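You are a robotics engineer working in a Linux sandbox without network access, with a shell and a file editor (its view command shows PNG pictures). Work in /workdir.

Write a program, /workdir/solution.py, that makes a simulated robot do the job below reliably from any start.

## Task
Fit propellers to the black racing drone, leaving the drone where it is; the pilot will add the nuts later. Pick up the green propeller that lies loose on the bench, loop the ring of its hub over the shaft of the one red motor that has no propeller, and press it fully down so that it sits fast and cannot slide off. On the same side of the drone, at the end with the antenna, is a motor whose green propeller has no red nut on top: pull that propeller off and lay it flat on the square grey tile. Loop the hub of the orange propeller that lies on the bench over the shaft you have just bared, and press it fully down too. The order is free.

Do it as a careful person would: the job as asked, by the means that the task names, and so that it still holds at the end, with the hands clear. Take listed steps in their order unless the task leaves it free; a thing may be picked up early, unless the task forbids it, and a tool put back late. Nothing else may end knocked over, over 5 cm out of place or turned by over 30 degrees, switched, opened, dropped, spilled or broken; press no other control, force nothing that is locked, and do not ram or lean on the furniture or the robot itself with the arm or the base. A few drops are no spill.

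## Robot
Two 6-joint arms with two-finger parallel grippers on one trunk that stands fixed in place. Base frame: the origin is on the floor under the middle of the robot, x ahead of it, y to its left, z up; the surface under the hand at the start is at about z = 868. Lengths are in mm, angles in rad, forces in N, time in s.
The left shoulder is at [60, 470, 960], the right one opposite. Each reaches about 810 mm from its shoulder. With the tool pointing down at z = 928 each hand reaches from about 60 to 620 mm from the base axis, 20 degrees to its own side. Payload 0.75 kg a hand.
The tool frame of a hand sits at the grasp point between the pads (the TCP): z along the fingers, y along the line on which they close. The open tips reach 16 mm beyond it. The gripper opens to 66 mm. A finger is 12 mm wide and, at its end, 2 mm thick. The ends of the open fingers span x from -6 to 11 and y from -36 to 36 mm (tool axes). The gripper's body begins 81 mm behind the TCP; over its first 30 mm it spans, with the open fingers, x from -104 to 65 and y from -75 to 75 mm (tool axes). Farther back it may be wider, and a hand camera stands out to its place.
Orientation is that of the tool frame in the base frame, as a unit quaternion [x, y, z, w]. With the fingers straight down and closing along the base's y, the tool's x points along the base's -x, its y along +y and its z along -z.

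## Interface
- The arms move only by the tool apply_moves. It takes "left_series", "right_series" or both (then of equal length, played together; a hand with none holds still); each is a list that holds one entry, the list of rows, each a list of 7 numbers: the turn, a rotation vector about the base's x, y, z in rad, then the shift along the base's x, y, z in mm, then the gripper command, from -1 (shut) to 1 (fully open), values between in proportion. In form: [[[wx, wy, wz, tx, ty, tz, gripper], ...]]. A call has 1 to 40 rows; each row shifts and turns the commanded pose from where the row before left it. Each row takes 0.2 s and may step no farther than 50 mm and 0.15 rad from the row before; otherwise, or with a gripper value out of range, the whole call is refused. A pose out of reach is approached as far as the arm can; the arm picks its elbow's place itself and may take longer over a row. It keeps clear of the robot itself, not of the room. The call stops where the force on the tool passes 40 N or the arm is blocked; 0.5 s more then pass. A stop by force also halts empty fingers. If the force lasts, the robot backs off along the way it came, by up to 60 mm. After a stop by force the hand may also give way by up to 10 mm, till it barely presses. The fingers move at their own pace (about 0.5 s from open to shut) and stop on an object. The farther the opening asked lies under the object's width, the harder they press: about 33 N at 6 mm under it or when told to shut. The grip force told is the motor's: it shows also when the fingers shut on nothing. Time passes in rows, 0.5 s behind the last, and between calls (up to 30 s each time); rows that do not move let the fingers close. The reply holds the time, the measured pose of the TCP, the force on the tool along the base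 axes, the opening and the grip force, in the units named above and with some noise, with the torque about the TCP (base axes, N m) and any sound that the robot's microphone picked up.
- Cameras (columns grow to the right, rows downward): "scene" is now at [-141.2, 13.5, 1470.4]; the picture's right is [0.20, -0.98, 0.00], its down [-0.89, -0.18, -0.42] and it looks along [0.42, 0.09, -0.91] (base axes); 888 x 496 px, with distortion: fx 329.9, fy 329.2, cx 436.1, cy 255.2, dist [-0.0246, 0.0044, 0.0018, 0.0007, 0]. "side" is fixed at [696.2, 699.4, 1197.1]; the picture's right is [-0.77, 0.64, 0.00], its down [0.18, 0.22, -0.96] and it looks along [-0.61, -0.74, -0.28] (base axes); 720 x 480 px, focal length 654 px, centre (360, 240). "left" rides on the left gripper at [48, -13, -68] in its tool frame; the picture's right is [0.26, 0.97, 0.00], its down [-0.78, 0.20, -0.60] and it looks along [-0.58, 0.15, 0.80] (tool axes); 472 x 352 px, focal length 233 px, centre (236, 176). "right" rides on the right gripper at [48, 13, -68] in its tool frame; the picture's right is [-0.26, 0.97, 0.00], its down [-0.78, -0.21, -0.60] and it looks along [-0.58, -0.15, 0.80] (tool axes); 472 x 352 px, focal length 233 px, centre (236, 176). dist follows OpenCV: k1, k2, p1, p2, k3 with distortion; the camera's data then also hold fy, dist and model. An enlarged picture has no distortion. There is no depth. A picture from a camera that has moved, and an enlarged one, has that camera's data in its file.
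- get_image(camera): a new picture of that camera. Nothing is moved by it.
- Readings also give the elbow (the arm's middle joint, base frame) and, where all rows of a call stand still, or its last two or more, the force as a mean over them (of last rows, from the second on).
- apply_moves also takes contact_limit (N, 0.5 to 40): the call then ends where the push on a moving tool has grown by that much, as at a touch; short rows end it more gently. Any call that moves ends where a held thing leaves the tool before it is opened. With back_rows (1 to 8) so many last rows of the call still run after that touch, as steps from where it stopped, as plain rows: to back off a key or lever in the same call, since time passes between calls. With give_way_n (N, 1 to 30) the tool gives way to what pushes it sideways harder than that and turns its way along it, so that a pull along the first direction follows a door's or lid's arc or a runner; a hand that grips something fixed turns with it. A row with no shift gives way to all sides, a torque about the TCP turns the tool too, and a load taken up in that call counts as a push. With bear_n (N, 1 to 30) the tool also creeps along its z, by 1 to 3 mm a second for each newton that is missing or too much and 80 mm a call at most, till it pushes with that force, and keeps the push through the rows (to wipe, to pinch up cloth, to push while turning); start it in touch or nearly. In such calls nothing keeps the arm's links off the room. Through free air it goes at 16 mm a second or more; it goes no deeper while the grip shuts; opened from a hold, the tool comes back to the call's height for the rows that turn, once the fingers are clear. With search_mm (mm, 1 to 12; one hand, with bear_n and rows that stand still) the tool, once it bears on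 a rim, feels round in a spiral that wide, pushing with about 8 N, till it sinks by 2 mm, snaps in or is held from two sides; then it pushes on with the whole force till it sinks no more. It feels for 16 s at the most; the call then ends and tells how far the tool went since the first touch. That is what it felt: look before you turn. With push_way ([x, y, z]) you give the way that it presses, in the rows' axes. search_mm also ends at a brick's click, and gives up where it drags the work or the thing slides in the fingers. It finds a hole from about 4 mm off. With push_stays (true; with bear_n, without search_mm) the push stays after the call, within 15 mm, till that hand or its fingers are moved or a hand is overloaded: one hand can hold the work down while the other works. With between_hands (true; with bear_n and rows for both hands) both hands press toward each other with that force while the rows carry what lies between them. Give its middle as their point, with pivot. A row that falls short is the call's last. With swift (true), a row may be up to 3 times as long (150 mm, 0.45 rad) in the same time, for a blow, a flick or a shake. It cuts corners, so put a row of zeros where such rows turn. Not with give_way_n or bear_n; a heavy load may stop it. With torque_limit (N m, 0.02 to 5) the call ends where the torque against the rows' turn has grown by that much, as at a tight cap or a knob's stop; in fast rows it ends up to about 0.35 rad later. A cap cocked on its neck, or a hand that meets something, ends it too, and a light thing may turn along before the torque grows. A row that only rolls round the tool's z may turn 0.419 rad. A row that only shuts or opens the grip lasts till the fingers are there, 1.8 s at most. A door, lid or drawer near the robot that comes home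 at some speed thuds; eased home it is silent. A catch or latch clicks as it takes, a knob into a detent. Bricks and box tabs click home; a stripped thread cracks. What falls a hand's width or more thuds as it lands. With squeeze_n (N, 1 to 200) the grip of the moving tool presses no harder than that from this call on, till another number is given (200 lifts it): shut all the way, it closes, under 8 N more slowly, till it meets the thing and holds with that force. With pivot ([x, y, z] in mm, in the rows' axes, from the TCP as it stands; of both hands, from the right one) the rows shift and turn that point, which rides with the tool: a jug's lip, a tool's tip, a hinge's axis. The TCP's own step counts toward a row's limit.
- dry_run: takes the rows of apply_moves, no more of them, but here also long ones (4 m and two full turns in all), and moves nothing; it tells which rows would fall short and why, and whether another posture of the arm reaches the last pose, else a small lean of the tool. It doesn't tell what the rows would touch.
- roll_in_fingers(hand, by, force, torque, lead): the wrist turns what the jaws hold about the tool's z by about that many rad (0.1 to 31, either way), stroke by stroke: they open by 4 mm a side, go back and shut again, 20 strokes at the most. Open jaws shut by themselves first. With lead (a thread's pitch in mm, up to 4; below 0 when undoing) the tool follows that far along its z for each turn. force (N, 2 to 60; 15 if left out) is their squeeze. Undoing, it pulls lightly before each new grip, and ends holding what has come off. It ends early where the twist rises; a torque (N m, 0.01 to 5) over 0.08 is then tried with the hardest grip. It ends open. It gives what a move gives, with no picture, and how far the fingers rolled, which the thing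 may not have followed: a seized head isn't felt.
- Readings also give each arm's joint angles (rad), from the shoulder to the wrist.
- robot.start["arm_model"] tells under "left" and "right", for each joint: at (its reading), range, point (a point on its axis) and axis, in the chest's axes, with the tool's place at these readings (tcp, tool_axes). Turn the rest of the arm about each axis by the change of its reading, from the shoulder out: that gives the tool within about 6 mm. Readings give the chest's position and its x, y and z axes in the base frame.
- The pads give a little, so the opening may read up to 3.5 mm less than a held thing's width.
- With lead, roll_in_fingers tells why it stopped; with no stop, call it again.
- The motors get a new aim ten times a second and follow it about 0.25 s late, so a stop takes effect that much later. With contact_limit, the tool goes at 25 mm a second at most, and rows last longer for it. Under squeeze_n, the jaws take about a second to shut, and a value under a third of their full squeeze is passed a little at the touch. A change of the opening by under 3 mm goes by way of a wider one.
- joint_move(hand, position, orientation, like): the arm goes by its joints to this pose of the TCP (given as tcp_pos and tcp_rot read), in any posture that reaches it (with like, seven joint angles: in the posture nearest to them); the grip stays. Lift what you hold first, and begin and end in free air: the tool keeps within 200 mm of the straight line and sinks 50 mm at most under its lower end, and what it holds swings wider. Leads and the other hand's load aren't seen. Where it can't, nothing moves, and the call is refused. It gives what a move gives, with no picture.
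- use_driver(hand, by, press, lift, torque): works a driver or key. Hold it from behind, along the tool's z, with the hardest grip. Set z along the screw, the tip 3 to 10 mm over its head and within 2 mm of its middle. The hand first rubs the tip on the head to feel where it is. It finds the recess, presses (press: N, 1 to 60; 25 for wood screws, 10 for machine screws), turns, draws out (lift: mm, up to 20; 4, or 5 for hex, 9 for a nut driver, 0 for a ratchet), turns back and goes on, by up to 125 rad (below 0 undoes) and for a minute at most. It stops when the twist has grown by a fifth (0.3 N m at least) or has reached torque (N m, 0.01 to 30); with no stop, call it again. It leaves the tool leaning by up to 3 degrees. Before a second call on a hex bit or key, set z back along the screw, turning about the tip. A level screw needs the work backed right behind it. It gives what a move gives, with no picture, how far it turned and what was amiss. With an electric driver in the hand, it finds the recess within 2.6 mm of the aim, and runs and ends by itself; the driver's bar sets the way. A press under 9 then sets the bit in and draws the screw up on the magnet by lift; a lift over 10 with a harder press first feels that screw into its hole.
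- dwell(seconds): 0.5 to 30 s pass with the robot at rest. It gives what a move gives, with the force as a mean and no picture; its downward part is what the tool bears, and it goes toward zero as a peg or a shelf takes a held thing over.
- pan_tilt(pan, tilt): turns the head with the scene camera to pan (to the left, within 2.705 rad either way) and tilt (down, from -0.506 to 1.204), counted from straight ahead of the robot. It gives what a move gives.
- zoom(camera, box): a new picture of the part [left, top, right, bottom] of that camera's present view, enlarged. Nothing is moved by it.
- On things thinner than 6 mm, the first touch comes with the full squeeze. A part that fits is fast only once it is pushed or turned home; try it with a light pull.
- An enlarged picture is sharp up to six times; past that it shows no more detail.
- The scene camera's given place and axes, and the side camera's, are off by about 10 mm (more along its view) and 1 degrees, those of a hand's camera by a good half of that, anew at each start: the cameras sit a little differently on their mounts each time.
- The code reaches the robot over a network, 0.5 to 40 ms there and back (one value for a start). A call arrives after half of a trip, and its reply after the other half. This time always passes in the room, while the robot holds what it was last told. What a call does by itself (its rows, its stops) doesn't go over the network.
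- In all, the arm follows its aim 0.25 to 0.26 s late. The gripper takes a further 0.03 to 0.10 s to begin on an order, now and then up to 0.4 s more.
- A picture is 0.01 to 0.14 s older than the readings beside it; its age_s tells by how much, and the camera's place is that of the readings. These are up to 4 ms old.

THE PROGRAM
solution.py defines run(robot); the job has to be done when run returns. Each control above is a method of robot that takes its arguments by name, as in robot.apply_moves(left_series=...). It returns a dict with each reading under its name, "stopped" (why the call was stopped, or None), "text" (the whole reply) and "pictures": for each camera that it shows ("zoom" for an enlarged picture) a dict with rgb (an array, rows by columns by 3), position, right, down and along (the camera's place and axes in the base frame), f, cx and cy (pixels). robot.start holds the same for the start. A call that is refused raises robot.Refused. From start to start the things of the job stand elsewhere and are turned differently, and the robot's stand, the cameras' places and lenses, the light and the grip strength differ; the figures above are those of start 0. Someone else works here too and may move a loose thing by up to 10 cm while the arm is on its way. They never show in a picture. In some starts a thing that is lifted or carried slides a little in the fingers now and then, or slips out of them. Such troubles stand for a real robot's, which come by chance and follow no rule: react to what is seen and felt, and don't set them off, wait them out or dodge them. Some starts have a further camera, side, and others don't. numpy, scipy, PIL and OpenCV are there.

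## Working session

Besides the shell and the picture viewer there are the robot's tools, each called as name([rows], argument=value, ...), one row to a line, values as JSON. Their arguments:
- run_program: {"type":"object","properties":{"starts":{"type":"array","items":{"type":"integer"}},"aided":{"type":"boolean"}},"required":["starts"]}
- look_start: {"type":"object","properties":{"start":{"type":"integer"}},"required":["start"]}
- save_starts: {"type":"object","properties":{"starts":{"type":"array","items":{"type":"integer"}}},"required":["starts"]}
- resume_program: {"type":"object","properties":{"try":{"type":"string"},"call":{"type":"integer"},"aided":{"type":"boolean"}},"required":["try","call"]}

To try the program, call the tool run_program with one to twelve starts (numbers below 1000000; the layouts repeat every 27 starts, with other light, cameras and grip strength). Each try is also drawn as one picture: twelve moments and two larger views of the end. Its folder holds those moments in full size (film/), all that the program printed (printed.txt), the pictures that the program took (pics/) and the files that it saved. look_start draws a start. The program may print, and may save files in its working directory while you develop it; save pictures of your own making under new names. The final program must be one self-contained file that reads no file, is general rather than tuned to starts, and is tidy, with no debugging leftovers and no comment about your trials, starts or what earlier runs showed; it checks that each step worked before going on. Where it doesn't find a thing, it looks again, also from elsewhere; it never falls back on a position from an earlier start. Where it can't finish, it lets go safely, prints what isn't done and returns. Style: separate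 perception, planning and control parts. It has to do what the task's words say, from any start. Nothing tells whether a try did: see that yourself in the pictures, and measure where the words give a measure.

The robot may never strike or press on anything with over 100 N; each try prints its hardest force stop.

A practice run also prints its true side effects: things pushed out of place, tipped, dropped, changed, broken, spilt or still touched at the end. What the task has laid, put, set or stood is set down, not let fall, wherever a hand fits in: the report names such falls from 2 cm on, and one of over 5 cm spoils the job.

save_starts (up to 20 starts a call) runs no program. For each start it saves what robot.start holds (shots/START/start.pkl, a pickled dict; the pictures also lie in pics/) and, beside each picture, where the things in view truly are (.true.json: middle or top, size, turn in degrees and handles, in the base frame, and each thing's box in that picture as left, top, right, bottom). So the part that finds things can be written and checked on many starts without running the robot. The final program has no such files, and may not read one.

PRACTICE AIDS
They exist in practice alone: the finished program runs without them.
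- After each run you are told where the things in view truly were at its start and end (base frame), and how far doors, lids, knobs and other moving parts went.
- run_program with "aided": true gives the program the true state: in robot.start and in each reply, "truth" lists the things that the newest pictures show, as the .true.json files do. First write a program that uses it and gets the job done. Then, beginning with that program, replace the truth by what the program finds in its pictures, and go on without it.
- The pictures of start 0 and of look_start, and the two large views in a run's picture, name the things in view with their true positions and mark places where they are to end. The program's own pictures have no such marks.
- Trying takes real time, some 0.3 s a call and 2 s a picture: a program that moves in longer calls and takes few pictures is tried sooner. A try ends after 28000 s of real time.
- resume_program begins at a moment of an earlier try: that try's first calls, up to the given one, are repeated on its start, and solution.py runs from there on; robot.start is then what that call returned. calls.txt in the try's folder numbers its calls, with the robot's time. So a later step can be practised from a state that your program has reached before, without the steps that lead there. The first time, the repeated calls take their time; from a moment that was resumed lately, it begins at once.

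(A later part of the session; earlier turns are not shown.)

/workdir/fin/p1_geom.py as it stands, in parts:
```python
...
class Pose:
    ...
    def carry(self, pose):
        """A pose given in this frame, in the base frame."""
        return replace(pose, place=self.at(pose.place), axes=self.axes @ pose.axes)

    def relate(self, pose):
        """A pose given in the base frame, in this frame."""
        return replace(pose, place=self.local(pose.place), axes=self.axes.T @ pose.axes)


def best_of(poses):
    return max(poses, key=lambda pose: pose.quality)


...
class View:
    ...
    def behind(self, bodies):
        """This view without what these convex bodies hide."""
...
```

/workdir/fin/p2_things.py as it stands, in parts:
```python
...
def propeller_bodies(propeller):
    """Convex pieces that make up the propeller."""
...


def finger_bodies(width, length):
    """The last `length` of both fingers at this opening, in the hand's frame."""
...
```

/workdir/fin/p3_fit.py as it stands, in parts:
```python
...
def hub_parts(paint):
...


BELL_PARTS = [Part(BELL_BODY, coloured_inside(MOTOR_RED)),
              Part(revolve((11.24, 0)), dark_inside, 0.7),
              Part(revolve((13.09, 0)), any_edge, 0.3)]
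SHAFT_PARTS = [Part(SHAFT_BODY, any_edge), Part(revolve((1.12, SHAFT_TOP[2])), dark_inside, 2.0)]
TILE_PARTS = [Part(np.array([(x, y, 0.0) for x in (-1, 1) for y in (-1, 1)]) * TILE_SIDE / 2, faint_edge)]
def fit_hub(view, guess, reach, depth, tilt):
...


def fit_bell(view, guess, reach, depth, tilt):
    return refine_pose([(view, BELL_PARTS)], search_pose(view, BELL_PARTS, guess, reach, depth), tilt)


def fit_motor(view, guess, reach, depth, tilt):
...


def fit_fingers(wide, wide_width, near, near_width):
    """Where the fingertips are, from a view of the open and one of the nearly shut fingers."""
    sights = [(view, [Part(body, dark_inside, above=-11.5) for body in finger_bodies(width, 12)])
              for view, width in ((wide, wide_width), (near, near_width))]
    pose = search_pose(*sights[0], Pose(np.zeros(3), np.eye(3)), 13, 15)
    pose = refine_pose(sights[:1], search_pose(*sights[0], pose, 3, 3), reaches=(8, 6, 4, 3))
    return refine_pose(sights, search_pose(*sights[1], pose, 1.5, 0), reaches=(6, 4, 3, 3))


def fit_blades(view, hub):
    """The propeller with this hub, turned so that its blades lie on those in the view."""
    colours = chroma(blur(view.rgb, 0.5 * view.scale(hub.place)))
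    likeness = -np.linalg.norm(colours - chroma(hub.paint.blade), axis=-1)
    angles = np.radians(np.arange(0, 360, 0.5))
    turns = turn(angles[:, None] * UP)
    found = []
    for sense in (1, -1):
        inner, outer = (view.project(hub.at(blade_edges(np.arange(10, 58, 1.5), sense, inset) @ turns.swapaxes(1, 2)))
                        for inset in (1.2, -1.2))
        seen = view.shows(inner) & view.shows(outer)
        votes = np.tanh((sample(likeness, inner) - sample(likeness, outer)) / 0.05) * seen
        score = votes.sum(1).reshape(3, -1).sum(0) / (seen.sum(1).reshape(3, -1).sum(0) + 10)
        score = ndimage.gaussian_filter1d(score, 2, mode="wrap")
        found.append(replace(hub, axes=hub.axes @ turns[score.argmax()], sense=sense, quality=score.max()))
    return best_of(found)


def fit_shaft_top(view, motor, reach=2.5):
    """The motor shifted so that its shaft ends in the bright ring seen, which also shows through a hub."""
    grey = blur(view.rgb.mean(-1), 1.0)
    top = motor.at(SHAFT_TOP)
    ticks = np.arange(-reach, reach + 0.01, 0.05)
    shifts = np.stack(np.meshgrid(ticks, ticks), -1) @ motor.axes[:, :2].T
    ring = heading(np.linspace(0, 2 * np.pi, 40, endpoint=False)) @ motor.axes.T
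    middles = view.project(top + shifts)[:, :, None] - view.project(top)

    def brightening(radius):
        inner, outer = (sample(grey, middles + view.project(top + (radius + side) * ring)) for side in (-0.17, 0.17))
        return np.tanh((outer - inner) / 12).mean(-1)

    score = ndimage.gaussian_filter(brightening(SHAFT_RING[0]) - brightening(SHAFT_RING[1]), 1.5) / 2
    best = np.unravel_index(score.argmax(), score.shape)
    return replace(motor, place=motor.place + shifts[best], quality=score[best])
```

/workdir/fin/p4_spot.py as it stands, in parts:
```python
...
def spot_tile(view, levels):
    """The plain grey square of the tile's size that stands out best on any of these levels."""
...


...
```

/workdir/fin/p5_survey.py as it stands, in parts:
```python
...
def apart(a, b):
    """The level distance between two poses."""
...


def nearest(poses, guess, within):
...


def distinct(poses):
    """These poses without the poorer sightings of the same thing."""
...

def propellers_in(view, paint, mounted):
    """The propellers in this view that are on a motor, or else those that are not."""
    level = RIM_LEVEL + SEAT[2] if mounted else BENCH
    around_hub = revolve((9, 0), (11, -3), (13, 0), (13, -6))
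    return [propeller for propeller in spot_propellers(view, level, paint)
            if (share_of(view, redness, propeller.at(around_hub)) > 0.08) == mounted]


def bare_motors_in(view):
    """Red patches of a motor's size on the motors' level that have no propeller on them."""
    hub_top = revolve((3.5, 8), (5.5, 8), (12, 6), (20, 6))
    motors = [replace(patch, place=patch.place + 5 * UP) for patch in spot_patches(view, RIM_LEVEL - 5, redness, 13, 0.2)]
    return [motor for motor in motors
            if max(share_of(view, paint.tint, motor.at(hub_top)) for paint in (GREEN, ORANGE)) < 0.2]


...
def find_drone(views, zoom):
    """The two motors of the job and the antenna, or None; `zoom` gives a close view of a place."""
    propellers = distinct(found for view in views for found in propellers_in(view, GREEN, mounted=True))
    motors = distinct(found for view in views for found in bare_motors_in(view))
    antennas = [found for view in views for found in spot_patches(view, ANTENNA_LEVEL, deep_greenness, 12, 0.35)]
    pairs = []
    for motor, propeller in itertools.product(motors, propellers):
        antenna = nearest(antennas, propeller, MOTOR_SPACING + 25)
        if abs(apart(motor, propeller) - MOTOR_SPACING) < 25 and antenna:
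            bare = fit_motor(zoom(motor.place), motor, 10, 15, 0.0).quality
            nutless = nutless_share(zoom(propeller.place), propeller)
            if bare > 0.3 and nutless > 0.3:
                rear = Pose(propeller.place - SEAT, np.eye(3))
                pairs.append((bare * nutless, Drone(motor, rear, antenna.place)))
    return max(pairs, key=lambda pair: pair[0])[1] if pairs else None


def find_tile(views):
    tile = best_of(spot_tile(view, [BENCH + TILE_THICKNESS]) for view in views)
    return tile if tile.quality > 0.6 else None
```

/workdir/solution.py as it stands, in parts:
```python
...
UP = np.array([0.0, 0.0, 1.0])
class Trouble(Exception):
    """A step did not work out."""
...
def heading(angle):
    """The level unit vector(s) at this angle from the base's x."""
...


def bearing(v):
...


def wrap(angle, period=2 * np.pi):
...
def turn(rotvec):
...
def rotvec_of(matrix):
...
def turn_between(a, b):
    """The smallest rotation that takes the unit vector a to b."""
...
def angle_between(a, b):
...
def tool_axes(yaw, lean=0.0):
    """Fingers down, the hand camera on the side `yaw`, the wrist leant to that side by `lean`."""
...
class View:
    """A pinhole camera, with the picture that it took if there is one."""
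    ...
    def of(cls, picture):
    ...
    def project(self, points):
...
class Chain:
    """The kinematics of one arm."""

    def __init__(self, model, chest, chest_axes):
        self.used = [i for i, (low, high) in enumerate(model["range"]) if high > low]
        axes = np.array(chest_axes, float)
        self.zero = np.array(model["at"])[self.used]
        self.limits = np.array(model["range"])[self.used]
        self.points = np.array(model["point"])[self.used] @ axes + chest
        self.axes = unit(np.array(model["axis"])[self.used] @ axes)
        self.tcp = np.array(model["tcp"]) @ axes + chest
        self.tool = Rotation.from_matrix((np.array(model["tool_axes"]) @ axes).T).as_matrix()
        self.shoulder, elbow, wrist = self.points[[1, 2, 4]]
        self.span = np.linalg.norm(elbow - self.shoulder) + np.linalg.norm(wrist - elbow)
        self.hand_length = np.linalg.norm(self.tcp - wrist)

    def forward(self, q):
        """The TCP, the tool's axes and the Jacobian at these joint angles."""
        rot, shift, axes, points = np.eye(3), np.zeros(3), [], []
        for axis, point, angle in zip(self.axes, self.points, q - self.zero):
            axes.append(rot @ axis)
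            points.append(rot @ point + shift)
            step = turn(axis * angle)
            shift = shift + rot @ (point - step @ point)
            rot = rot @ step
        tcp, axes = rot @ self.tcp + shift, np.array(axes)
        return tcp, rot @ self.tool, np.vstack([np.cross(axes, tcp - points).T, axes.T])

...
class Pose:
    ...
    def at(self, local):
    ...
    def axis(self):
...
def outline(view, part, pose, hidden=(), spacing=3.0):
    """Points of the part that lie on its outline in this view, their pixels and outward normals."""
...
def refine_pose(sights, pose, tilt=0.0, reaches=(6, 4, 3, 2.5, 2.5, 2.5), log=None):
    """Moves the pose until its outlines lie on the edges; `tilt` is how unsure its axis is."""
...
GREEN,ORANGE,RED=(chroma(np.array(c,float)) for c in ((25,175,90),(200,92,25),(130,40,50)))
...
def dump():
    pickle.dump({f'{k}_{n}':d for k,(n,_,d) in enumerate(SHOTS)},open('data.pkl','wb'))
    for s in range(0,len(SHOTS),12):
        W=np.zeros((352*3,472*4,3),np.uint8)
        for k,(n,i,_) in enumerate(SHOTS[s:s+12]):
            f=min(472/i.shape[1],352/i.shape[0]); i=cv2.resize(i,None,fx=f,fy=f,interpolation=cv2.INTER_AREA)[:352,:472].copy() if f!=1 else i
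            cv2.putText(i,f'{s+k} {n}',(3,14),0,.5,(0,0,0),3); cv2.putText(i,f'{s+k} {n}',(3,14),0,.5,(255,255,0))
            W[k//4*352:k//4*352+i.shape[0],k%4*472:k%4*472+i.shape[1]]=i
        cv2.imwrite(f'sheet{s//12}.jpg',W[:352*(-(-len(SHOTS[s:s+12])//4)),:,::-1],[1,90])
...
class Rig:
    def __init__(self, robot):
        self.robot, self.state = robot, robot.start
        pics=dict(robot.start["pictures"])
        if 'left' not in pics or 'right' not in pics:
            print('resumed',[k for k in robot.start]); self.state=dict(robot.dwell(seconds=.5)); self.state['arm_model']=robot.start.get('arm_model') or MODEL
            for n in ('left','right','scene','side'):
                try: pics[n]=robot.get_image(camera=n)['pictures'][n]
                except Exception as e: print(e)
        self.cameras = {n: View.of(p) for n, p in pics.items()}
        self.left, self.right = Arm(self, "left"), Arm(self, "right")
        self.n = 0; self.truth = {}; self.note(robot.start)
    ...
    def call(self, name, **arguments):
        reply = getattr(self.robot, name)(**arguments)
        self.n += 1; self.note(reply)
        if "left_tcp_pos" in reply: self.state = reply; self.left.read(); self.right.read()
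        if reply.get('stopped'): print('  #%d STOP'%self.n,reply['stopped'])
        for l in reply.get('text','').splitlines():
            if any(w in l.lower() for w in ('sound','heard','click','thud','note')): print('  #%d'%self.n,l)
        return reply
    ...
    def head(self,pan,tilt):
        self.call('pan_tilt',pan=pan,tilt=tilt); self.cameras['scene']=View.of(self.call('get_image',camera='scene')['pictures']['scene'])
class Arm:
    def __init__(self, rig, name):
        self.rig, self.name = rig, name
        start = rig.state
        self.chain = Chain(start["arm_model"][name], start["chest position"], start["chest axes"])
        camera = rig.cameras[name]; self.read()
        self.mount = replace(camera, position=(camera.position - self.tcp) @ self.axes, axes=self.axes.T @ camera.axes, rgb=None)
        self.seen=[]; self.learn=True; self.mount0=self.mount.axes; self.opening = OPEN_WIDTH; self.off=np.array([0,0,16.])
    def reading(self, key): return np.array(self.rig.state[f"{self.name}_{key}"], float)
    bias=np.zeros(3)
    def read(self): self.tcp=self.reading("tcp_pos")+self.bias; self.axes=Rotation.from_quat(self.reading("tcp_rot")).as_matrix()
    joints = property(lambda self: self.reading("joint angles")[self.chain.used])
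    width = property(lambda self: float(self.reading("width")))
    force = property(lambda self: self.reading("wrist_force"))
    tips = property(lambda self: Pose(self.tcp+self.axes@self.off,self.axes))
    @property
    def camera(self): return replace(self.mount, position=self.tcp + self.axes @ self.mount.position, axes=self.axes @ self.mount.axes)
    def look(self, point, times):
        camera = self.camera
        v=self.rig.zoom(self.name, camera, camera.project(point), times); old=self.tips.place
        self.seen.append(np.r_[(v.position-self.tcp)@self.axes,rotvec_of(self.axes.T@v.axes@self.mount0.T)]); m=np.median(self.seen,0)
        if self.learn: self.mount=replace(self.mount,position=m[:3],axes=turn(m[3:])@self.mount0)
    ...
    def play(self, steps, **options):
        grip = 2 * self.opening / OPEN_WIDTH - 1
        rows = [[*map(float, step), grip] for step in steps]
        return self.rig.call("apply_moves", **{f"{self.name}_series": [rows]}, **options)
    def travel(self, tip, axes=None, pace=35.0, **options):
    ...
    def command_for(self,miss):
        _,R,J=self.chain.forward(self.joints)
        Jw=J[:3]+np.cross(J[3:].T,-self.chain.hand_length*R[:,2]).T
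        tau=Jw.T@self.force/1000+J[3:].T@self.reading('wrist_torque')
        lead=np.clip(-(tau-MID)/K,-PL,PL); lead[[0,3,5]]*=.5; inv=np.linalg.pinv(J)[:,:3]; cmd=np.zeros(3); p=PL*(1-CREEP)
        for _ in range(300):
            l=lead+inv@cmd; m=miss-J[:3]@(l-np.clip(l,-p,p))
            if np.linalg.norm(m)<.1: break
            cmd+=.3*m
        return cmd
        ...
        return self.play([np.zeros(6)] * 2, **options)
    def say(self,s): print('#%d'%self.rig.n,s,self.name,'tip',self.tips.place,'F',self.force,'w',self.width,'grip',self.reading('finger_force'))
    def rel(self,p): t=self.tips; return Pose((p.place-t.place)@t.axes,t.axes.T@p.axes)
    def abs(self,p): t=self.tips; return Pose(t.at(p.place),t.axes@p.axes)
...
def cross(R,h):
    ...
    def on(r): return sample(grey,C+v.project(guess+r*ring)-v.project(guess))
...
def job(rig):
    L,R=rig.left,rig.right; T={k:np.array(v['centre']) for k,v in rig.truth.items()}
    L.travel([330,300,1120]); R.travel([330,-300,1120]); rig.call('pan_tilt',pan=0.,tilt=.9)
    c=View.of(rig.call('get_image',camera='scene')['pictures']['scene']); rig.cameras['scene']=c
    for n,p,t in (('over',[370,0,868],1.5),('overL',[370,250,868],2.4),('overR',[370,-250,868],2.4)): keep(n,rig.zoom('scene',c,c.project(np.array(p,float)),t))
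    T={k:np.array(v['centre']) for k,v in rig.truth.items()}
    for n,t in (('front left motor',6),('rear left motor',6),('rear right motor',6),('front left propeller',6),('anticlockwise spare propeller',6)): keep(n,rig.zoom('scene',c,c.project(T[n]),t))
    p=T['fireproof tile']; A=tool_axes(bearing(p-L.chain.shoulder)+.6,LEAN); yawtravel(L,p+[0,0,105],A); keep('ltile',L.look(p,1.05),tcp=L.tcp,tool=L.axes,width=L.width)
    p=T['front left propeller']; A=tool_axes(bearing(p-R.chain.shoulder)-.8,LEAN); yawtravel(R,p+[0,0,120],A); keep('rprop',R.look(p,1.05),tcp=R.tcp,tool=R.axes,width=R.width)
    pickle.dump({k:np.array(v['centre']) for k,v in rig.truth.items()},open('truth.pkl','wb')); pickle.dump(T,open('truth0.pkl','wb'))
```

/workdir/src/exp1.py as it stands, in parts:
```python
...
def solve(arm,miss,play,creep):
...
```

```bash
cd /workdir; sed -i 's/if bare > 0.3 and nutless > 0.3:/if bare > 0.5 and nutless > 0.25:/' fin/p5_survey.py
cat > fin/p6_plan.py <<'EOF'


# ======================================================================
# Planning
# ======================================================================

# The wrist leans back, so that the hand camera looks down through the hub's bore.
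LEAN = np.radians(-30)
# A roll is the hand's yaw, counted from the line from its shoulder; the wrist cannot roll through zero.
LEAST_ROLL = np.radians(10)
EASY_ROLL = np.radians(30)
MOST_SKEW = np.radians(10)

READY_OPENING, HOLD_OPENING = 17.0, 9.0
GRIP_HEIGHT = 3.3                           # of the fingertips over the hub's underside
GRIP_POINT = np.array([-0.7, 0.0, 0.0])     # where their edge crosses the hub's axis
GRIPPER_BOX = np.array([[-104.0, -75.0, -250.0], [65.0, 75.0, -97.0]])
ANTENNA_CLEARANCE = 32.0

HOVER_LEVEL = BENCH + 115.0
LOW_CARRY_LEVEL = RIM_LEVEL + 55.0
HIGH_CARRY_LEVEL = BENCH + 112.0


def at_level(place, level):
    return np.r_[place[:2], level]


def yaw_of(hand):
    return bearing(hand.axes[:, 1]) + np.pi / 2


def roll_of(chain, hand):
    return wrap(yaw_of(hand) - bearing(hand.place - chain.shoulder))


def easy_pose(chain, place, side):
    """The hand at this place, rolled a little to the side +1 or -1."""
    return Pose(place, tool_axes(bearing(place - chain.shoulder) + side * EASY_ROLL, LEAN))


def hover_pose(chain, place, level, side, back, aside=0.0):
    """The hand above and behind a place, from where its camera sees that place clear of the fingers."""
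    hand = easy_pose(chain, at_level(place, level), side)
    return replace(hand, place=hand.place - back * heading(yaw_of(hand)) + aside * hand.axes[:, 1])


def parking_pose(chain, side, outward=0.0):
    """The hand high up and out of the head camera's view of the work."""
    inward = -np.sign(chain.shoulder[1])
    return easy_pose(chain, chain.shoulder + [270, inward * (170 - outward), 160], side)


def spare_reach(chain, hand):
    return chain.spare_reach(hand.at(-FINGERTIPS), hand.axes)


def reach_margin(chain, places):
    return min(spare_reach(chain, easy_pose(chain, place, 1)) for place in places)


def grip_pose(propeller, yaw, height):
    """The hand about the hub, at this yaw in the propeller's frame and this height over its underside."""
    axes = tool_axes(yaw, LEAN)
    return propeller.carry(Pose(height * UP - axes @ GRIP_POINT, axes))


def choose_grip(chain, propeller, antenna):
    """The yaw, in the propeller's frame, that puts the fingers between the blades with the arm most at ease."""
    options = []
    for gap in (np.arange(3) + 0.5) * BLADE_SPACING + propeller.sense * BLADE_SWEEP:
        for skew in np.linspace(-MOST_SKEW, MOST_SKEW, 21):
            hand = grip_pose(propeller, gap + skew, GRIP_HEIGHT)
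            roll, obstacle = abs(roll_of(chain, hand)), hand.local(antenna)
            clearance = np.linalg.norm(obstacle - np.clip(obstacle, *GRIPPER_BOX))
            if roll > LEAST_ROLL and clearance > ANTENNA_CLEARANCE and spare_reach(chain, hand) > 10:
                options.append((roll + 8 * abs(skew), gap + skew))
    if not options:
        raise Trouble(f"no grip on the {propeller.paint.name} propeller can be reached")
    return min(options)[1]


def delivery_pose(hand, held, place, axis):
    """The hand, turned as little as may be, with the hub that it holds at this place and along this axis."""
    axes = turn_between(hand.axes @ held.axis, axis) @ hand.axes
    return Pose(place - axes @ held.place, axes)


def path_rows(chain, start, goal, pace):
    """Turns and shifts of the TCP that take the hand along a straight line, rolling the way that it can."""
    yaw = roll_of(chain, goal) % (2 * np.pi) - roll_of(chain, start) % (2 * np.pi)
    yaw += wrap(bearing(goal.place - chain.shoulder) - bearing(start.place - chain.shoulder))
    if abs(wrap(yaw)) < 0.3 and abs(roll_of(chain, start)) < LEAST_ROLL:
        yaw = wrap(yaw)
    rest = rotvec_of(start.axes.T @ turn(-yaw * UP) @ goal.axes)
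    length = np.linalg.norm(goal.place - start.place)
    count = int(max(length / pace, (abs(yaw) + np.linalg.norm(rest)) / 0.13)) + 1
    poses = [Pose(start.place + share * (goal.place - start.place),
                  turn(share * yaw * UP) @ start.axes @ turn(share * rest))
             for share in np.r_[np.arange(count), count - 0.3, count] / count]
    return [np.r_[rotvec_of(b.axes @ a.axes.T), b.at(-FINGERTIPS) - a.at(-FINGERTIPS)]
            for a, b in zip(poses, poses[1:])]
EOF
cat > fin/p7_control.py <<'EOF'


# ======================================================================
# Control
# ======================================================================

class Rig:
    """The robot, with its newest readings and all that it has heard."""

    def __init__(self, robot):
        self.robot, self.readings, self.sounds = robot, robot.start, []
        self.head = View.of(robot.start["pictures"]["scene"])
        self.arms = [Arm(self, name) for name in ("left", "right")]

    def call(self, name, **arguments):
        try:
            reply = getattr(self.robot, name)(**arguments)
        except self.robot.Refused as refusal:
            raise Trouble(f"{name} was refused: {refusal}") from None
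        if "left_tcp_pos" in reply:
            self.readings = reply
        self.sounds += re.findall(r"\b(snap|pop)\b", " ".join(re.findall(r"heard:.*", reply["text"])))
        return reply

    def zoom(self, name, camera, point, times):
        half = camera.size / times / 2
        middle = np.clip(camera.project(point), half, camera.size - half)
        box = np.r_[middle - half, middle + half].tolist()
        return View.of(self.call("zoom", camera=name, box=box)["pictures"]["zoom"])

    def turn_head(self, pan, tilt):
        self.call("pan_tilt", pan=pan, tilt=tilt)
        self.head = View.of(self.call("get_image", camera="scene")["pictures"]["scene"])

    def look(self, point, times=6.0):
        return self.zoom("scene", self.head, point, times)


class Arm:
    """One arm with its gripper and its camera."""

    # The joints are springs (N m / rad) that stick until their aim leads them by the dead band (rad).
    STIFFNESS = np.array([130.0, 150.0, 330.0, 25.0, 110.0, 20.0])
    IDLE_TORQUE = np.array([0.0, 0.8, 0.25, 0.0, 0.0, 0.0])
    DEAD_BAND = np.array([3.0, 19.0, 6.0, 5.0, 3.5, 4.0]) * 1e-3
    YIELD = np.array([0.4, 0.0, 0.4, 0.0, 0.4, 0.0])

    def __init__(self, rig, name):
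        self.rig, self.name = rig, name
        start = rig.readings
        self.chain = Chain(start["arm_model"][name], start["chest position"], start["chest axes"])
        self.lens = View.of(start["pictures"][name])
        self.mount = self.hand.relate(Pose(self.lens.position, self.lens.axes))
        self.opening = FULL_OPENING
        self.side = -np.sign(-self.chain.shoulder[1])
        self.calibrated = False
        self.held = None        # the propeller between the fingers, in the hand's frame

    def reading(self, key):
        return np.array(self.rig.readings[f"{self.name}_{key}"], float)

    @property
    def hand(self):
        axes = Rotation.from_quat(self.reading("tcp_rot")).as_matrix()
        return Pose(self.reading("tcp_pos") + axes @ FINGERTIPS, axes)

    @property
    def width(self):
        return float(self.reading("width"))

    @property
    def load(self):
        """The held propeller in the base frame."""
        return self.hand.carry(self.held)

    def joint_state(self):
        """The Jacobian, and the torque that the joints feel from outside or from their friction."""
        _, axes, jacobian = self.chain.forward(self.reading("joint angles")[self.chain.used])
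        at_wrist = jacobian[:3] + np.cross(jacobian[3:].T, -self.chain.hand_length * axes[:, 2]).T
        return jacobian, at_wrist.T @ self.reading("wrist_force") / 1000 + jacobian[3:].T @ self.reading("wrist_torque")

    def picture(self, point, times):
        """An enlarged picture, placed by the hand's pose and the camera's mount."""
        mount = self.hand.carry(self.mount)
        view = self.rig.zoom(self.name, replace(self.lens, position=mount.place, axes=mount.axes), point, times)
        mount = self.hand.carry(self.mount)
        return replace(view, position=mount.place, axes=mount.axes)

    def look(self, point, times):
        """An enlarged picture without what the fingers hide."""
        view = self.picture(point, times)
        return view.behind(self.hand.at(body) for body in finger_bodies(self.width, 70))

    def calibrate(self):
        """Finds how the camera truly sits against the fingers; they must stand against something light."""
        sights = []
        for opening, times in ((FULL_OPENING, 1.7), (READY_OPENING, 4.0)):
            self.grip(opening)
            view = self.picture(self.hand.place, times)
            sights += [replace(view, position=self.mount.place, axes=self.mount.axes), self.width]
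        fingers = fit_fingers(*sights)
        if fingers.quality > 0.55:
            self.mount = replace(self.mount, place=self.mount.place - fingers.place)
            self.calibrated = True

    def play(self, steps):
        grip = 2 * self.opening / FULL_OPENING - 1
        rows = [[*map(float, step), grip] for step in steps]
        for first in range(0, len(rows), 40):
            stopped = self.rig.call("apply_moves", **{f"{self.name}_series": [rows[first:first + 40]]})["stopped"]
            if stopped:
                raise Trouble(f"the {self.name} arm was stopped: {stopped}")

    def grip(self, opening):
        self.opening = opening
        self.play([np.zeros(6)] * 3)

    def travel(self, goal, pace=30.0):
        self.play(path_rows(self.chain, self.hand, goal, pace))

    def rise_to(self, level):
        if self.hand.place[2] < level - 5:
            self.travel(replace(self.hand, place=at_level(self.hand.place, level)), 20.0)

    def park(self, outward=0.0):
        goal = parking_pose(self.chain, self.side, outward)
        if np.linalg.norm(goal.place - self.hand.place) > 30 or abs(wrap(yaw_of(goal) - yaw_of(self.hand))) > 0.2:
            self.rise_to(HOVER_LEVEL + 60)
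            self.travel(goal)

    def nudge(self, shift):
        """A short move, with the command made longer by what the joints' friction will swallow."""
        jacobian, torque = self.joint_state()
        lead = np.clip((self.IDLE_TORQUE - torque) / self.STIFFNESS, -self.DEAD_BAND, self.DEAD_BAND)
        lead *= [0.5, 1, 1, 0.5, 1, 0.5]
        inverse, band = np.linalg.pinv(jacobian)[:, :3], self.DEAD_BAND * (1 - self.YIELD)
        command = np.zeros(3)
        for _ in range(300):
            aim = lead + inverse @ command
            miss = shift - jacobian[:3] @ (aim - np.clip(aim, -band, band))
            if np.linalg.norm(miss) < 0.1:
                break
            command += 0.3 * miss
        count = max(4, int(np.linalg.norm(command) / 5))
        self.play([np.r_[0, 0, 0, command] / count] * count + [np.zeros(6)] * 2)

    def settle(self, target, point, across=0.5, along=0.9, tries=3):
        """Nudges a point of the hand's frame to the target."""
        for _ in range(tries):
            miss = target - self.hand.at(point)
            if np.linalg.norm(miss[:2]) < across and abs(miss[2]) < along:
                break
            self.nudge(miss)


class Creep:
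    """Moves a hand by tenths of a millimetre: inside their dead band the joints creep smoothly to their aim."""
    TIMES = np.array([18.0, 35.0, 8.0, 15.0, 8.0, 15.0])
    BAND = np.array([3.0, 15.0, 5.0, 4.5, 3.0, 3.0]) * 1e-3
    RESTS = 8

    def __init__(self, arm):
        self.arm = arm
        self.lead = self.felt_lead()
        self.gain = 1 - np.exp(-(0.2 * self.RESTS + 0.7) / self.TIMES)

    def felt_lead(self):
        return np.clip(-self.arm.joint_state()[1] / Arm.STIFFNESS, -self.BAND, self.BAND)

    def step(self, shift):
        jacobian = self.arm.joint_state()[0]
        inverse, linear = np.linalg.pinv(jacobian)[:, :3], jacobian[:3]

        def cost(command):
            lead = self.lead + inverse @ command
            excess = lead - np.clip(lead, -0.7 * self.BAND, 0.7 * self.BAND)
            return np.r_[(linear @ (self.gain * lead) - shift) * [1, 1, 0.35], 2 * excess / self.BAND, 0.02 * command]

        command = np.round(optimize.least_squares(cost, np.zeros(3)).x, 1)
        before, lead = self.arm.reading("tcp_pos"), self.lead + inverse @ command
        self.arm.play([np.r_[0, 0, 0, command]] + [np.zeros(6)] * self.RESTS)
        moved = self.arm.reading("tcp_pos") - before
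        doubt = np.diag((self.gain * self.BAND) ** 2)
        surprise = doubt @ linear.T @ np.linalg.solve(linear @ doubt @ linear.T + 0.01 * np.eye(3),
                                                      moved - linear @ (self.gain * lead))
        lead = lead - self.gain * lead - surprise
        if np.linalg.norm(moved) < 1:
            lead += 0.125 * surprise / self.gain
        self.lead = 0.7 * lead + 0.3 * self.felt_lead()
EOF
cat > fin/p8_skills.py <<'EOF'


# ======================================================================
# Skills: looking and moving with one hand
# ======================================================================

LOOKOUTS = ((40, 0), (75, 45), (75, -45), (-20, 0))       # how far behind and beside a place to look from


def ready_hand(arm, place):
    """Brings the hand over a light, clear place and calibrates its camera there, once."""
    for back, aside in ((-20, 0), (20, 40), (-50, -40), (20, -40)):
        if not arm.calibrated:
            arm.travel(hover_pose(arm.chain, place, HOVER_LEVEL, arm.side, back, aside))
            arm.calibrate()
    if not arm.calibrated:
        raise Trouble(f"the {arm.name} camera does not make out the fingers")


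def see_hub(arm, guess, reach=4.0, depth=6.0, times=5.0, tilt=0.08):
    hub = fit_hub(arm.look(guess.at(HUB_MIDDLE), times), guess, reach, depth, tilt)
    if hub.quality < 0.45:
        raise Trouble(f"the {guess.paint.name} hub is not where it was")
    return hub


def see_load(arm):
    """Measures anew how the propeller sits between the fingers; gives the view."""
    view = arm.look(arm.load.at(HUB_MIDDLE), 5.0)
    hub = fit_hub(view, arm.load, 3, 3, 0.1)
    if hub.quality < 0.65:
        hub = best_of([hub, fit_hub(view, fit_hub(view, arm.load, 7, 8, 0.3), 2, 2, 0.3)])
    if hub.quality < 0.45 or arm.width < HOLD_OPENING + 1.5:
        raise Trouble(f"the {hub.paint.name} propeller has left the fingers")
    arm.held = arm.hand.relate(hub)
    return view


def grip_error(hand, hub):
    """Where the fingertips' edge crosses the hub: off its axis along and across the fingers, and too high."""
    local = hand.relate(hub)
    height = -local.place[2] / local.axis[2]
    return np.r_[local.at(height * UP)[:2] - GRIP_POINT[:2], height - GRIP_HEIGHT]


def find_propeller(arm, guess, mounted):
    """Looks down for the propeller near the guess and measures it."""
    for back, aside in LOOKOUTS:
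        arm.travel(hover_pose(arm.chain, guess.place, HOVER_LEVEL, arm.side, back, aside))
        spotted = nearest(propellers_in(arm.look(guess.place, 1.05), guess.paint, mounted), guess,
                          60 if mounted else 150)
        if spotted is None:
            continue
        hub = fit_hub(arm.look(spotted.at(HUB_MIDDLE), 5.0), spotted, 7, 25, 0.08)
        propeller = fit_blades(arm.look(hub.place, 1.9), hub)
        if hub.quality > 0.45 and propeller.quality > 0.3:
            return propeller
    raise Trouble(f"the {arm.name} camera does not find the {guess.paint.name} propeller")


def grasp(arm, propeller, antenna):
    """Takes the propeller by its hub."""
    yaw = choose_grip(arm.chain, propeller, antenna)
    side = np.sign(roll_of(arm.chain, grip_pose(propeller, yaw, GRIP_HEIGHT)))
    if side != arm.side:
        arm.park()
        arm.side = side
        arm.park()
        arm.travel(grip_pose(propeller, yaw, 100))
    arm.travel(grip_pose(propeller, yaw, 45), 15.0)
    propeller = see_hub(arm, propeller, 14, 12, 3.5)
    arm.travel(grip_pose(propeller, yaw, 26), 8.0)
    for _ in range(3):
        for height, tries in ((20, 2), (13, 3), (9, 3), (6, 1), (GRIP_HEIGHT, 1)):
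            propeller = see_hub(arm, propeller, 6 if height > 10 else 3)
            arm.settle(propeller.at(height * UP), GRIP_POINT, tries=tries)
        for _ in range(3):
            propeller = see_hub(arm, propeller, 3)
            along, across, high = grip_error(arm.hand, propeller)
            if abs(along) > 2.0 or abs(across) > 2.2:
                break
            if high < 1.7:
                arm.grip(HOLD_OPENING)
                arm.held = arm.hand.relate(propeller)
                see_load(arm)
                return
            arm.nudge(propeller.at(GRIP_HEIGHT * UP) - arm.hand.at(GRIP_POINT))
        arm.nudge(15 * propeller.axis)
    raise Trouble(f"the fingers do not get down round the {propeller.paint.name} hub")


def holds_well(arm):
    along, _, high = grip_error(arm.hand, arm.held)
    upright = tool_axes(0.0, LEAN)[2]
    return abs(along) < 4.0 and high < 3.2 and angle_between(arm.held.axis, upright) < np.radians(14)


def lift(arm, level):
    """Lifts the held propeller off what it lies on."""
    arm.nudge(10 * UP)
    see_load(arm)
    if not holds_well(arm):
        raise Trouble(f"the {arm.held.paint.name} propeller sits badly in the fingers")
    arm.rise_to(level)


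def let_go(arm):
    """Opens the fingers and draws them up clear of the hub and the shaft; gives where the propeller was left."""
    propeller = arm.load
    arm.grip(READY_OPENING + 1.5)
    arm.held = None
    for height in (9, 24):
        arm.nudge(propeller.at(height * UP) - arm.hand.at(GRIP_POINT))
    return propeller


def see_motor(arm, guess, reach, depth, times):
    view = arm.look(guess.at(HUB_MIDDLE), times).behind(propeller_bodies(arm.load))
    motor = fit_motor(view, guess, reach, depth, 0.06)
    if motor.quality < 0.4:
        raise Trouble("the bare motor is not made out")
    return motor, view


def find_motor(arm, guess):
    """Carries the propeller to the bare motor near the guess and measures that motor."""
    for back, aside in LOOKOUTS:
        arm.travel(hover_pose(arm.chain, guess.place, LOW_CARRY_LEVEL + 5, arm.side, back, aside))
        see_load(arm)
        view = arm.look(guess.place, 1.05).behind(propeller_bodies(arm.load))
        spotted = nearest(bare_motors_in(view), guess, 60)
        if spotted is None:
            continue
        view = arm.look(spotted.at(HUB_MIDDLE), 3.0).behind(propeller_bodies(arm.load))
        motor = fit_motor(view, spotted, 12, 20, 0.06)
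        if motor.quality > 0.4:
            return motor
    raise Trouble(f"the {arm.name} camera does not find the bare motor")


def offset_from_shaft(arm, motor):
    """How far the held hub is beside the shaft's end, as a vector, and how far above it."""
    offset = arm.load.place - motor.at(SHAFT_TOP)
    above = offset @ motor.axis
    return offset - above * motor.axis, above


def approach_shaft(arm, motor):
    """Lines the held hub up a little above the shaft; gives the motor as last seen."""
    for height, back, pace in ((42, 22, 10.0), (28, 18, 5.0)):
        hand = easy_pose(arm.chain, motor.place, arm.side)
        place = motor.at(height * UP) - back * heading(yaw_of(hand))
        arm.travel(delivery_pose(hand, arm.held, place, motor.axis), pace)
        see_load(arm)
        motor, view = see_motor(arm, motor, 6, 6, 3.5)
    motor = best_of([replace(motor, quality=0.4), fit_shaft_top(view, motor)])
    arm.settle(motor.at(SHAFT_TOP + 9 * UP), arm.held.place, 1.2, 2.0)
    arm.settle(motor.at(SHAFT_TOP + 4 * UP), arm.held.place, 0.6, 1.2)
    return motor


def loop_over_shaft(arm, motor):
    """Creeps down until the shaft is well inside the bore; gives the motor as last seen."""
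    creep = Creep(arm)
    for cycle in range(90):
        if cycle % 3 == 0:
            ring = fit_shaft_top(see_load(arm), motor, 2.5 if cycle == 0 else 1.5)
            motor = best_of([replace(motor, quality=0.4), ring])
        beside, above = offset_from_shaft(arm, motor)
        miss = np.linalg.norm(beside)
        if not holds_well(arm) or (above < -1.5 and miss > 1.5):
            break
        if above < -3.0 and cycle % 3 == 0 and miss < 0.8:
            return motor
        sink = 0.45 if miss < 0.25 or above > 2.5 or above < -1.0 else 0.0
        creep.step(-0.7 * beside - sink * motor.axis)
    raise Trouble(f"the {arm.held.paint.name} hub does not go over the shaft")


def slide_along(arm, motor, step):
    """Moves the held hub along the shaft."""
    beside, _ = offset_from_shaft(arm, motor)
    arm.nudge(step * motor.axis - beside)


def press_home(arm, motor):
    """Presses the hub down the shaft until it snaps on, and a little more; tells whether it snapped."""
    heard = len(arm.rig.sounds)
    for _ in range(12):
        snapped = arm.rig.sounds[heard:][-1:] == ["snap"]
        to_go = motor.local(arm.load.place)[2] - SEAT[2]
        slide_along(arm, motor, -1.5 if snapped else -2.5)
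        if snapped or to_go < -4.0:
            break
    return arm.rig.sounds[heard:][-1:] == ["snap"]


def height_on_shaft(arm, propeller):
    """How far the hub under the open hand is from its seat, or None if it is on no motor."""
    hub = see_hub(arm, propeller, 6, 8, 3.5)
    view = arm.look(hub.place, 3.5).behind(propeller_bodies(hub))
    bell = fit_bell(view, Pose(hub.at(-SEAT), hub.axes), 3, 6, 0.05)
    offset = bell.local(hub.place) - SEAT
    return offset[2] if bell.quality > 0.3 and np.linalg.norm(offset[:2]) < 2.5 else None


def pull_off(arm):
    """Draws the held propeller straight up off its shaft."""
    motor = Pose(arm.load.at(-SEAT), arm.load.axes)
    for _ in range(12):
        if offset_from_shaft(arm, motor)[1] > 5:
            break
        slide_along(arm, motor, 3.5)
    view = see_load(arm)
    bell = fit_bell(view.behind(propeller_bodies(arm.load)), replace(motor, place=motor.at(10 * UP)), 6, 14, 0.05)
    if bell.quality > 0.3 and offset_from_shaft(arm, bell)[1] < -3:
        arm.settle(motor.at(SEAT), arm.held.place, tries=4)
        let_go(arm)
        raise Trouble("the propeller does not come off its shaft")


def see_tile(arm, guess):
    """The tile as the hand camera sees it from where it is, or None."""
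    view = arm.look(guess.place, 1.05)
    if arm.held:
        view = view.behind(propeller_bodies(arm.load))
    spotted = spot_tile(view, guess.place[2] + np.array([-9.0, 0.0, 9.0]))
    tile = refine_pose([(view, TILE_PARTS)], spotted, 0.1, 0.05, (8, 6, 4, 3, 3))
    return tile if spotted.quality > 0.45 and tile.quality > 0.6 and apart(tile, guess) < 150 else None


def find_tile_below(arm, guess):
    """Carries the propeller over the tile near the guess and measures that tile."""
    for back, aside in ((15, 0), *LOOKOUTS[1:]):
        arm.travel(hover_pose(arm.chain, guess.place, HIGH_CARRY_LEVEL + 5, arm.side, back, aside))
        see_load(arm)
        tile = see_tile(arm, guess)
        if tile:
            return tile
    raise Trouble(f"the {arm.name} camera does not find the tile")


def set_down(arm, spot):
    """Lowers the held propeller until its hub rests on the spot, and lets go."""
    hand = easy_pose(arm.chain, spot.place, arm.side)
    arm.travel(delivery_pose(hand, arm.held, spot.at(28 * UP), spot.axis), 10.0)
    arm.settle(spot.at(12 * UP), arm.held.place, 1.5, 2.0)
    heights = []
    while len(heights) < 3 or heights[-3] - heights[-1] > 1.0:
        place = spot.local(arm.load.place)
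        heights.append(place[2])
        if len(heights) > 16:
            raise Trouble("the propeller touches nothing where it should lie")
        arm.nudge(spot.axes @ np.r_[-place[:2], -2.5])
    return let_go(arm)
EOF
cat > fin/p9_job.py <<'EOF'


# ======================================================================
# The job
# ======================================================================

class Job:
    TRIES = 5
    # Pan and tilt of the head, and how far the parked hands make way.
    OUTLOOKS = ((0.0, 0.9, 0.0), (0.25, 1.0, 120.0), (-0.25, 0.8, -80.0))
    SURVEYED = np.array([[370.0, 250.0, BENCH], [370.0, -250.0, BENCH]])

    def __init__(self, robot):
        self.rig = Rig(robot)
        self.drone = self.tile = None

    def survey(self, what, find):
        """What `find` makes of the head camera's views, from one outlook after another."""
        for pan, tilt, outward in self.OUTLOOKS:
            for arm in self.rig.arms:
                arm.park(outward)
            self.rig.turn_head(pan, tilt)
            found = find([self.rig.look(point, 2.4) for point in self.SURVEYED])
            if found:
                return found
        raise Trouble(f"{what} is not to be seen")

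    def locate(self, paint, motor):
        """The propeller of this paint on the motor, or else a loose one off the tile; and which it is."""
        def find(views):
            mounted, loose = (distinct(found for view in views for found in propellers_in(view, paint, on_motor))
                              for on_motor in (True, False))
            on_motor = nearest(mounted, motor, 30)
            if on_motor:
                return on_motor, True
            return (nearest(loose, motor, np.inf), False) if loose else None
        return self.survey(f"the {paint.name} propeller", find)

    def arm_for(self, *things):
        arm = max(self.rig.arms, key=lambda arm: reach_margin(arm.chain, [thing.place for thing in things]))
        if reach_margin(arm.chain, [thing.place for thing in things]) < -30:
            raise Trouble("neither hand reaches both the propeller and its place")
        return arm

    def take(self, arm, guess, mounted):
        propeller = find_propeller(arm, guess, mounted)
        grasp(arm, propeller, self.drone.antenna + (propeller.place - guess.place if mounted else 0))

    def fit(self, paint, motor):
        """Puts the propeller of this paint on the motor and presses it home."""
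        guess, mounted = self.locate(paint, motor)
        arm = self.arm_for(guess, motor)
        ready_hand(arm, guess.place)
        self.take(arm, guess, mounted)
        if mounted:
            shaft = Pose(arm.load.at(-SEAT), arm.load.axes)
        else:
            self.rest = Pose(arm.load.place, arm.load.axes)
            lift(arm, LOW_CARRY_LEVEL)
            shaft = loop_over_shaft(arm, approach_shaft(arm, find_motor(arm, motor)))
        snapped = press_home(arm, shaft)
        height = height_on_shaft(arm, let_go(arm))
        if not (snapped and self.rig.sounds[-1] == "snap"):
            raise Trouble(f"the {paint.name} propeller is not fast on its shaft")

    def strip(self):
        """Takes the propeller off the rear motor and lays it on the tile."""
        self.tile = self.survey("the tile", find_tile)
        guess, mounted = self.locate(GREEN, self.drone.rear)
        arm = self.arm_for(guess, self.tile)
        ready_hand(arm, self.tile.place)
        self.take(arm, guess, mounted)
        if mounted:
            pull_off(arm)
        lift(arm, HIGH_CARRY_LEVEL)
        tile = find_tile_below(arm, self.tile)
        arm.travel(hover_pose(arm.chain, tile.place, tile.place[2] + 55, arm.side, 10), 15.0)
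        see_load(arm)
        tile = see_tile(arm, tile) or tile
        propeller = see_hub(arm, set_down(arm, tile), 8, 10, 3.5)

    def run(self):
        self.drone = self.survey("the drone", lambda views: find_drone(views, self.rig.look))
        self.fit(GREEN, self.drone.front)
        self.strip()
        self.fit(ORANGE, self.drone.rear)
        for arm in self.rig.arms:
            arm.park()


def run(robot):
    Job(robot).run()
EOF
cat > fin/z_dev.py <<'EOF'


# ---------------------------------------------------------------- dev hooks
import pickle, traceback, time as _time
np.set_printoptions(precision=2, suppress=True, linewidth=220)
SHOTS = []; _N = [0]; _RIG = [None]
def _png(a): return cv2.imencode('.png', np.ascontiguousarray(a))[1].tobytes()
def _say(*a): print('#%d' % _N[0], *a)
def _keep(name, v, marks=(), **extra):
    im = np.clip(v.rgb * (.6 + .4 * v.clear[..., None]), 0, 255).astype(np.uint8)
    for p in marks: cv2.circle(im, tuple(np.round((np.clip(p, -99, 2000) - .5) * 16).astype(int).tolist()), 12, (0, 0, 255), -1, cv2.LINE_AA, 4)
    SHOTS.append(('%d %s' % (_N[0], name), im, dict(position=v.position, axes=v.axes, f=v.f, centre=v.centre, size=v.size, rgb=_png(v.rgb.astype(np.uint8)), clear=_png(v.clear), **extra)))
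def _dump():
    pickle.dump({f'{k} {n}': d for k, (n, _, d) in enumerate(SHOTS)}, open('data.pkl', 'wb'))
    w, h, c, r = 315, 235, 6, 4
    for s in range(0, len(SHOTS), c * r):
        W = np.zeros((h * r, w * c, 3), np.uint8)
        for k, (n, i, _) in enumerate(SHOTS[s:s + c * r]):
            f = min(w / i.shape[1], h / i.shape[0]); i = cv2.resize(i, None, fx=f, fy=f, interpolation=cv2.INTER_AREA)[:h, :w].copy()
            cv2.putText(i, f'{s+k}: {n}', (3, 14), 0, .45, (0, 0, 0), 3); cv2.putText(i, f'{s+k}: {n}', (3, 14), 0, .45, (255, 255, 0))
            W[k // c * h:k // c * h + i.shape[0], k % c * w:k % c * w + i.shape[1]] = i
        cv2.imwrite(f'sheet{s//(c*r)}.jpg', W[:h * (-(-len(SHOTS[s:s + c * r]) // c)), :, ::-1], [1, 88])
def _ps(p): return 'None' if p is None else '%s tilt %s q %.2f' % (p.place, np.degrees(p.axis[:2]).round(1), p.quality)
def _marks(v, parts, p): return np.vstack([outline(v, part, p, 6)[1] for part in parts])
def _pd(p): return dict(place=p.place, pax=p.axes, q=p.quality, paint=getattr(getattr(p, 'paint', None), 'name', None), sense=getattr(p, 'sense', 0))
def _wrap(owner, name, after=None, before=None):
    old = owner[name] if isinstance(owner, dict) else getattr(owner, name)
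    def new(*a, **k):
        if before: before(*a, **k)
        r = old(*a, **k)
        if after: after(r, *a, **k)
        return r
    owner.__setitem__(name, new) if isinstance(owner, dict) else setattr(owner, name, new)
G = globals()
def _called(r, rig, name, **k):
    _N[0] += 1; _RIG[0] = rig
    if r.get('stopped'): _say('STOP', r['stopped'])
    for l in r.get('text', '').splitlines():
        if 'heard' in l: _say(l)
    t = r.get('truth') or []
    if isinstance(t, dict): t = t.get('things', [])
    for x in t: _TRUTH[x['name']] = np.array(x['centre'])
_TRUTH = {}
_wrap(Rig, 'call', _called)
_wrap(Rig, 'look', lambda r, rig, p, times=6: times < 3 and _keep('scene', r))
_wrap(G, 'fit_hub', lambda r, v, g, *a: (_say('  hub', _ps(r)), _keep('hub %.2f' % r.quality, v, _marks(v, hub_parts(r.paint), r), guess=_pd(g), args=a, **_pd(r))))
_wrap(G, 'fit_motor', lambda r, v, g, *a: (_say('  motor', _ps(r)), _keep('motor %.2f' % r.quality, v, _marks(v, BELL_PARTS + SHAFT_PARTS, r), guess=_pd(g), args=a, **_pd(r))))
def _bell(r, v, g, *a):
    if traceback.extract_stack()[-3].name != 'fit_motor': _say('  bell', _ps(r)); _keep('bell %.2f' % r.quality, v, _marks(v, BELL_PARTS, r), guess=_pd(g), args=a, **_pd(r))
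_wrap(G, 'fit_bell', _bell)
_wrap(G, 'fit_shaft_top', lambda r, v, g, *a: _say('  ring moved', r.place - g.place, 'q %.2f' % r.quality))
_wrap(G, 'fit_blades', lambda r, v, g: (_say('  blades %.1f sense %d q %.2f' % (np.degrees(bearing(r.axes[:, 0])), r.sense, r.quality)), _keep('blades', v, v.project(np.vstack(propeller_bodies(r)[1:])), **_pd(r))))
_wrap(G, 'fit_fingers', lambda r, a, wa, b, wb: (_say('  fingers', r.place, 'q %.2f' % r.quality, wa, wb), _keep('fingers', a, a.project(np.vstack(finger_bodies(wa, 12)) + r.place), width=wa), _keep('fingers', b, b.project(np.vstack(finger_bodies(wb, 12)) + r.place), width=wb)))
def _spotted(kind):
    def f(r, v, *a, **k):
        _say('  ' + kind, [getattr(x, 'name', x) for x in a], k, ' '.join('(%.0f,%.0f %.2f)' % (*p.place[:2], p.quality) for p in r))
        if v.size[0] < 600: _keep(kind, v, [v.project(p.place) for p in r])
    return f
_wrap(G, 'propellers_in', _spotted('props')); _wrap(G, 'bare_motors_in', _spotted('bare'))
_wrap(G, 'spot_tile', lambda r, v, l: (_say('  tile spot', _ps(r)), v.size[0] < 600 and _keep('tile', v, v.project(r.at(TILE_PARTS[0].points)), **_pd(r))))
_wrap(G, 'see_tile', lambda r, *a: _say('  tile', _ps(r)))
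_wrap(G, 'see_load', lambda r, arm: _say('  load err', grip_error(arm.hand, arm.held), 'tilt', np.degrees(np.arcsin(arm.held.axis[:2])).round(1), 'w', arm.width, arm.reading('finger_force')))
_wrap(G, 'choose_grip', lambda r, chain, p, a: _say('  roll %.0f' % np.degrees(roll_of(chain, grip_pose(p, r, 3)))))
_wrap(G, 'height_on_shaft', lambda r, *a: _say('  HEIGHT', r))
_wrap(G, 'offset_from_shaft', lambda r, arm, m: traceback.extract_stack()[-3].name == 'loop_over_shaft' and _say('    beside', r[0][:2], 'above %.1f' % r[1]))
_wrap(Arm, 'travel', lambda r, arm, goal, *a: _say('  travel', arm.name, goal.place.round(), 'miss', (arm.hand.place - goal.place).round(1), 'rot %.1f' % np.degrees(np.linalg.norm(rotvec_of(arm.hand.axes @ goal.axes.T)))))
_B = [0]
_wrap(Arm, 'nudge', lambda r, arm, s: _say('    nudge', s.round(1), 'got', (arm.hand.place - _B[0]).round(1), 'F', arm.reading('wrist_force')), lambda arm, s: _B.__setitem__(0, arm.hand.place))
_wrap(Arm, 'grip', lambda r, arm, o: _say('  grip', o, arm.width, arm.reading('finger_force')))
for _n in ('grasp', 'lift', 'let_go', 'find_motor', 'approach_shaft', 'loop_over_shaft', 'press_home', 'pull_off', 'find_tile_below', 'set_down', 'find_propeller'):
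    _wrap(G, _n, None, lambda *a, n=_n, **k: _say(n.upper(), 't=%.0f' % _RIG[0].readings['time_s'], *(['%s %s' % (k[:14], v) for k, v in _TRUTH.items() if 'propeller' in k and 'right' not in k or 'left motor' in k])))
_wrap(Trouble, '__init__', lambda r, s, *a: _say('TROUBLE', *a))
_run = run
def run(robot):
    try: _run(robot)
    except Exception: print(traceback.format_exc()[-700:])
    finally:
        _dump(); print('END t=%.0f calls %d cpu %.0f' % (_RIG[0].readings['time_s'], _N[0], _time.process_time()), _RIG[0].sounds); print('\n' * 12)
EOF
sed -i 's/self.side = -np.sign(-self.chain.shoulder\[1\])/self.side = np.sign(self.chain.shoulder[1])     # the way that the wrist is rolled/' fin/p7_control.py
cat > mk.sh <<'EOF'
#!/bin/sh
cd /workdir
if [ "$1" = final ]; then cat fin/p*.py > solution.py; else cat fin/p*.py fin/z_dev.py > solution.py; fi
python -c "import ast;ast.parse(open('solution.py').read())" && python -c "import solution" && wc -l solution.py
EOF
chmod +x mk.sh; ./mk.sh; python -m pyflakes solution.py 2>&1 | head
```

```text
1398 solution.py
python3.13: No module named pyflakes
```

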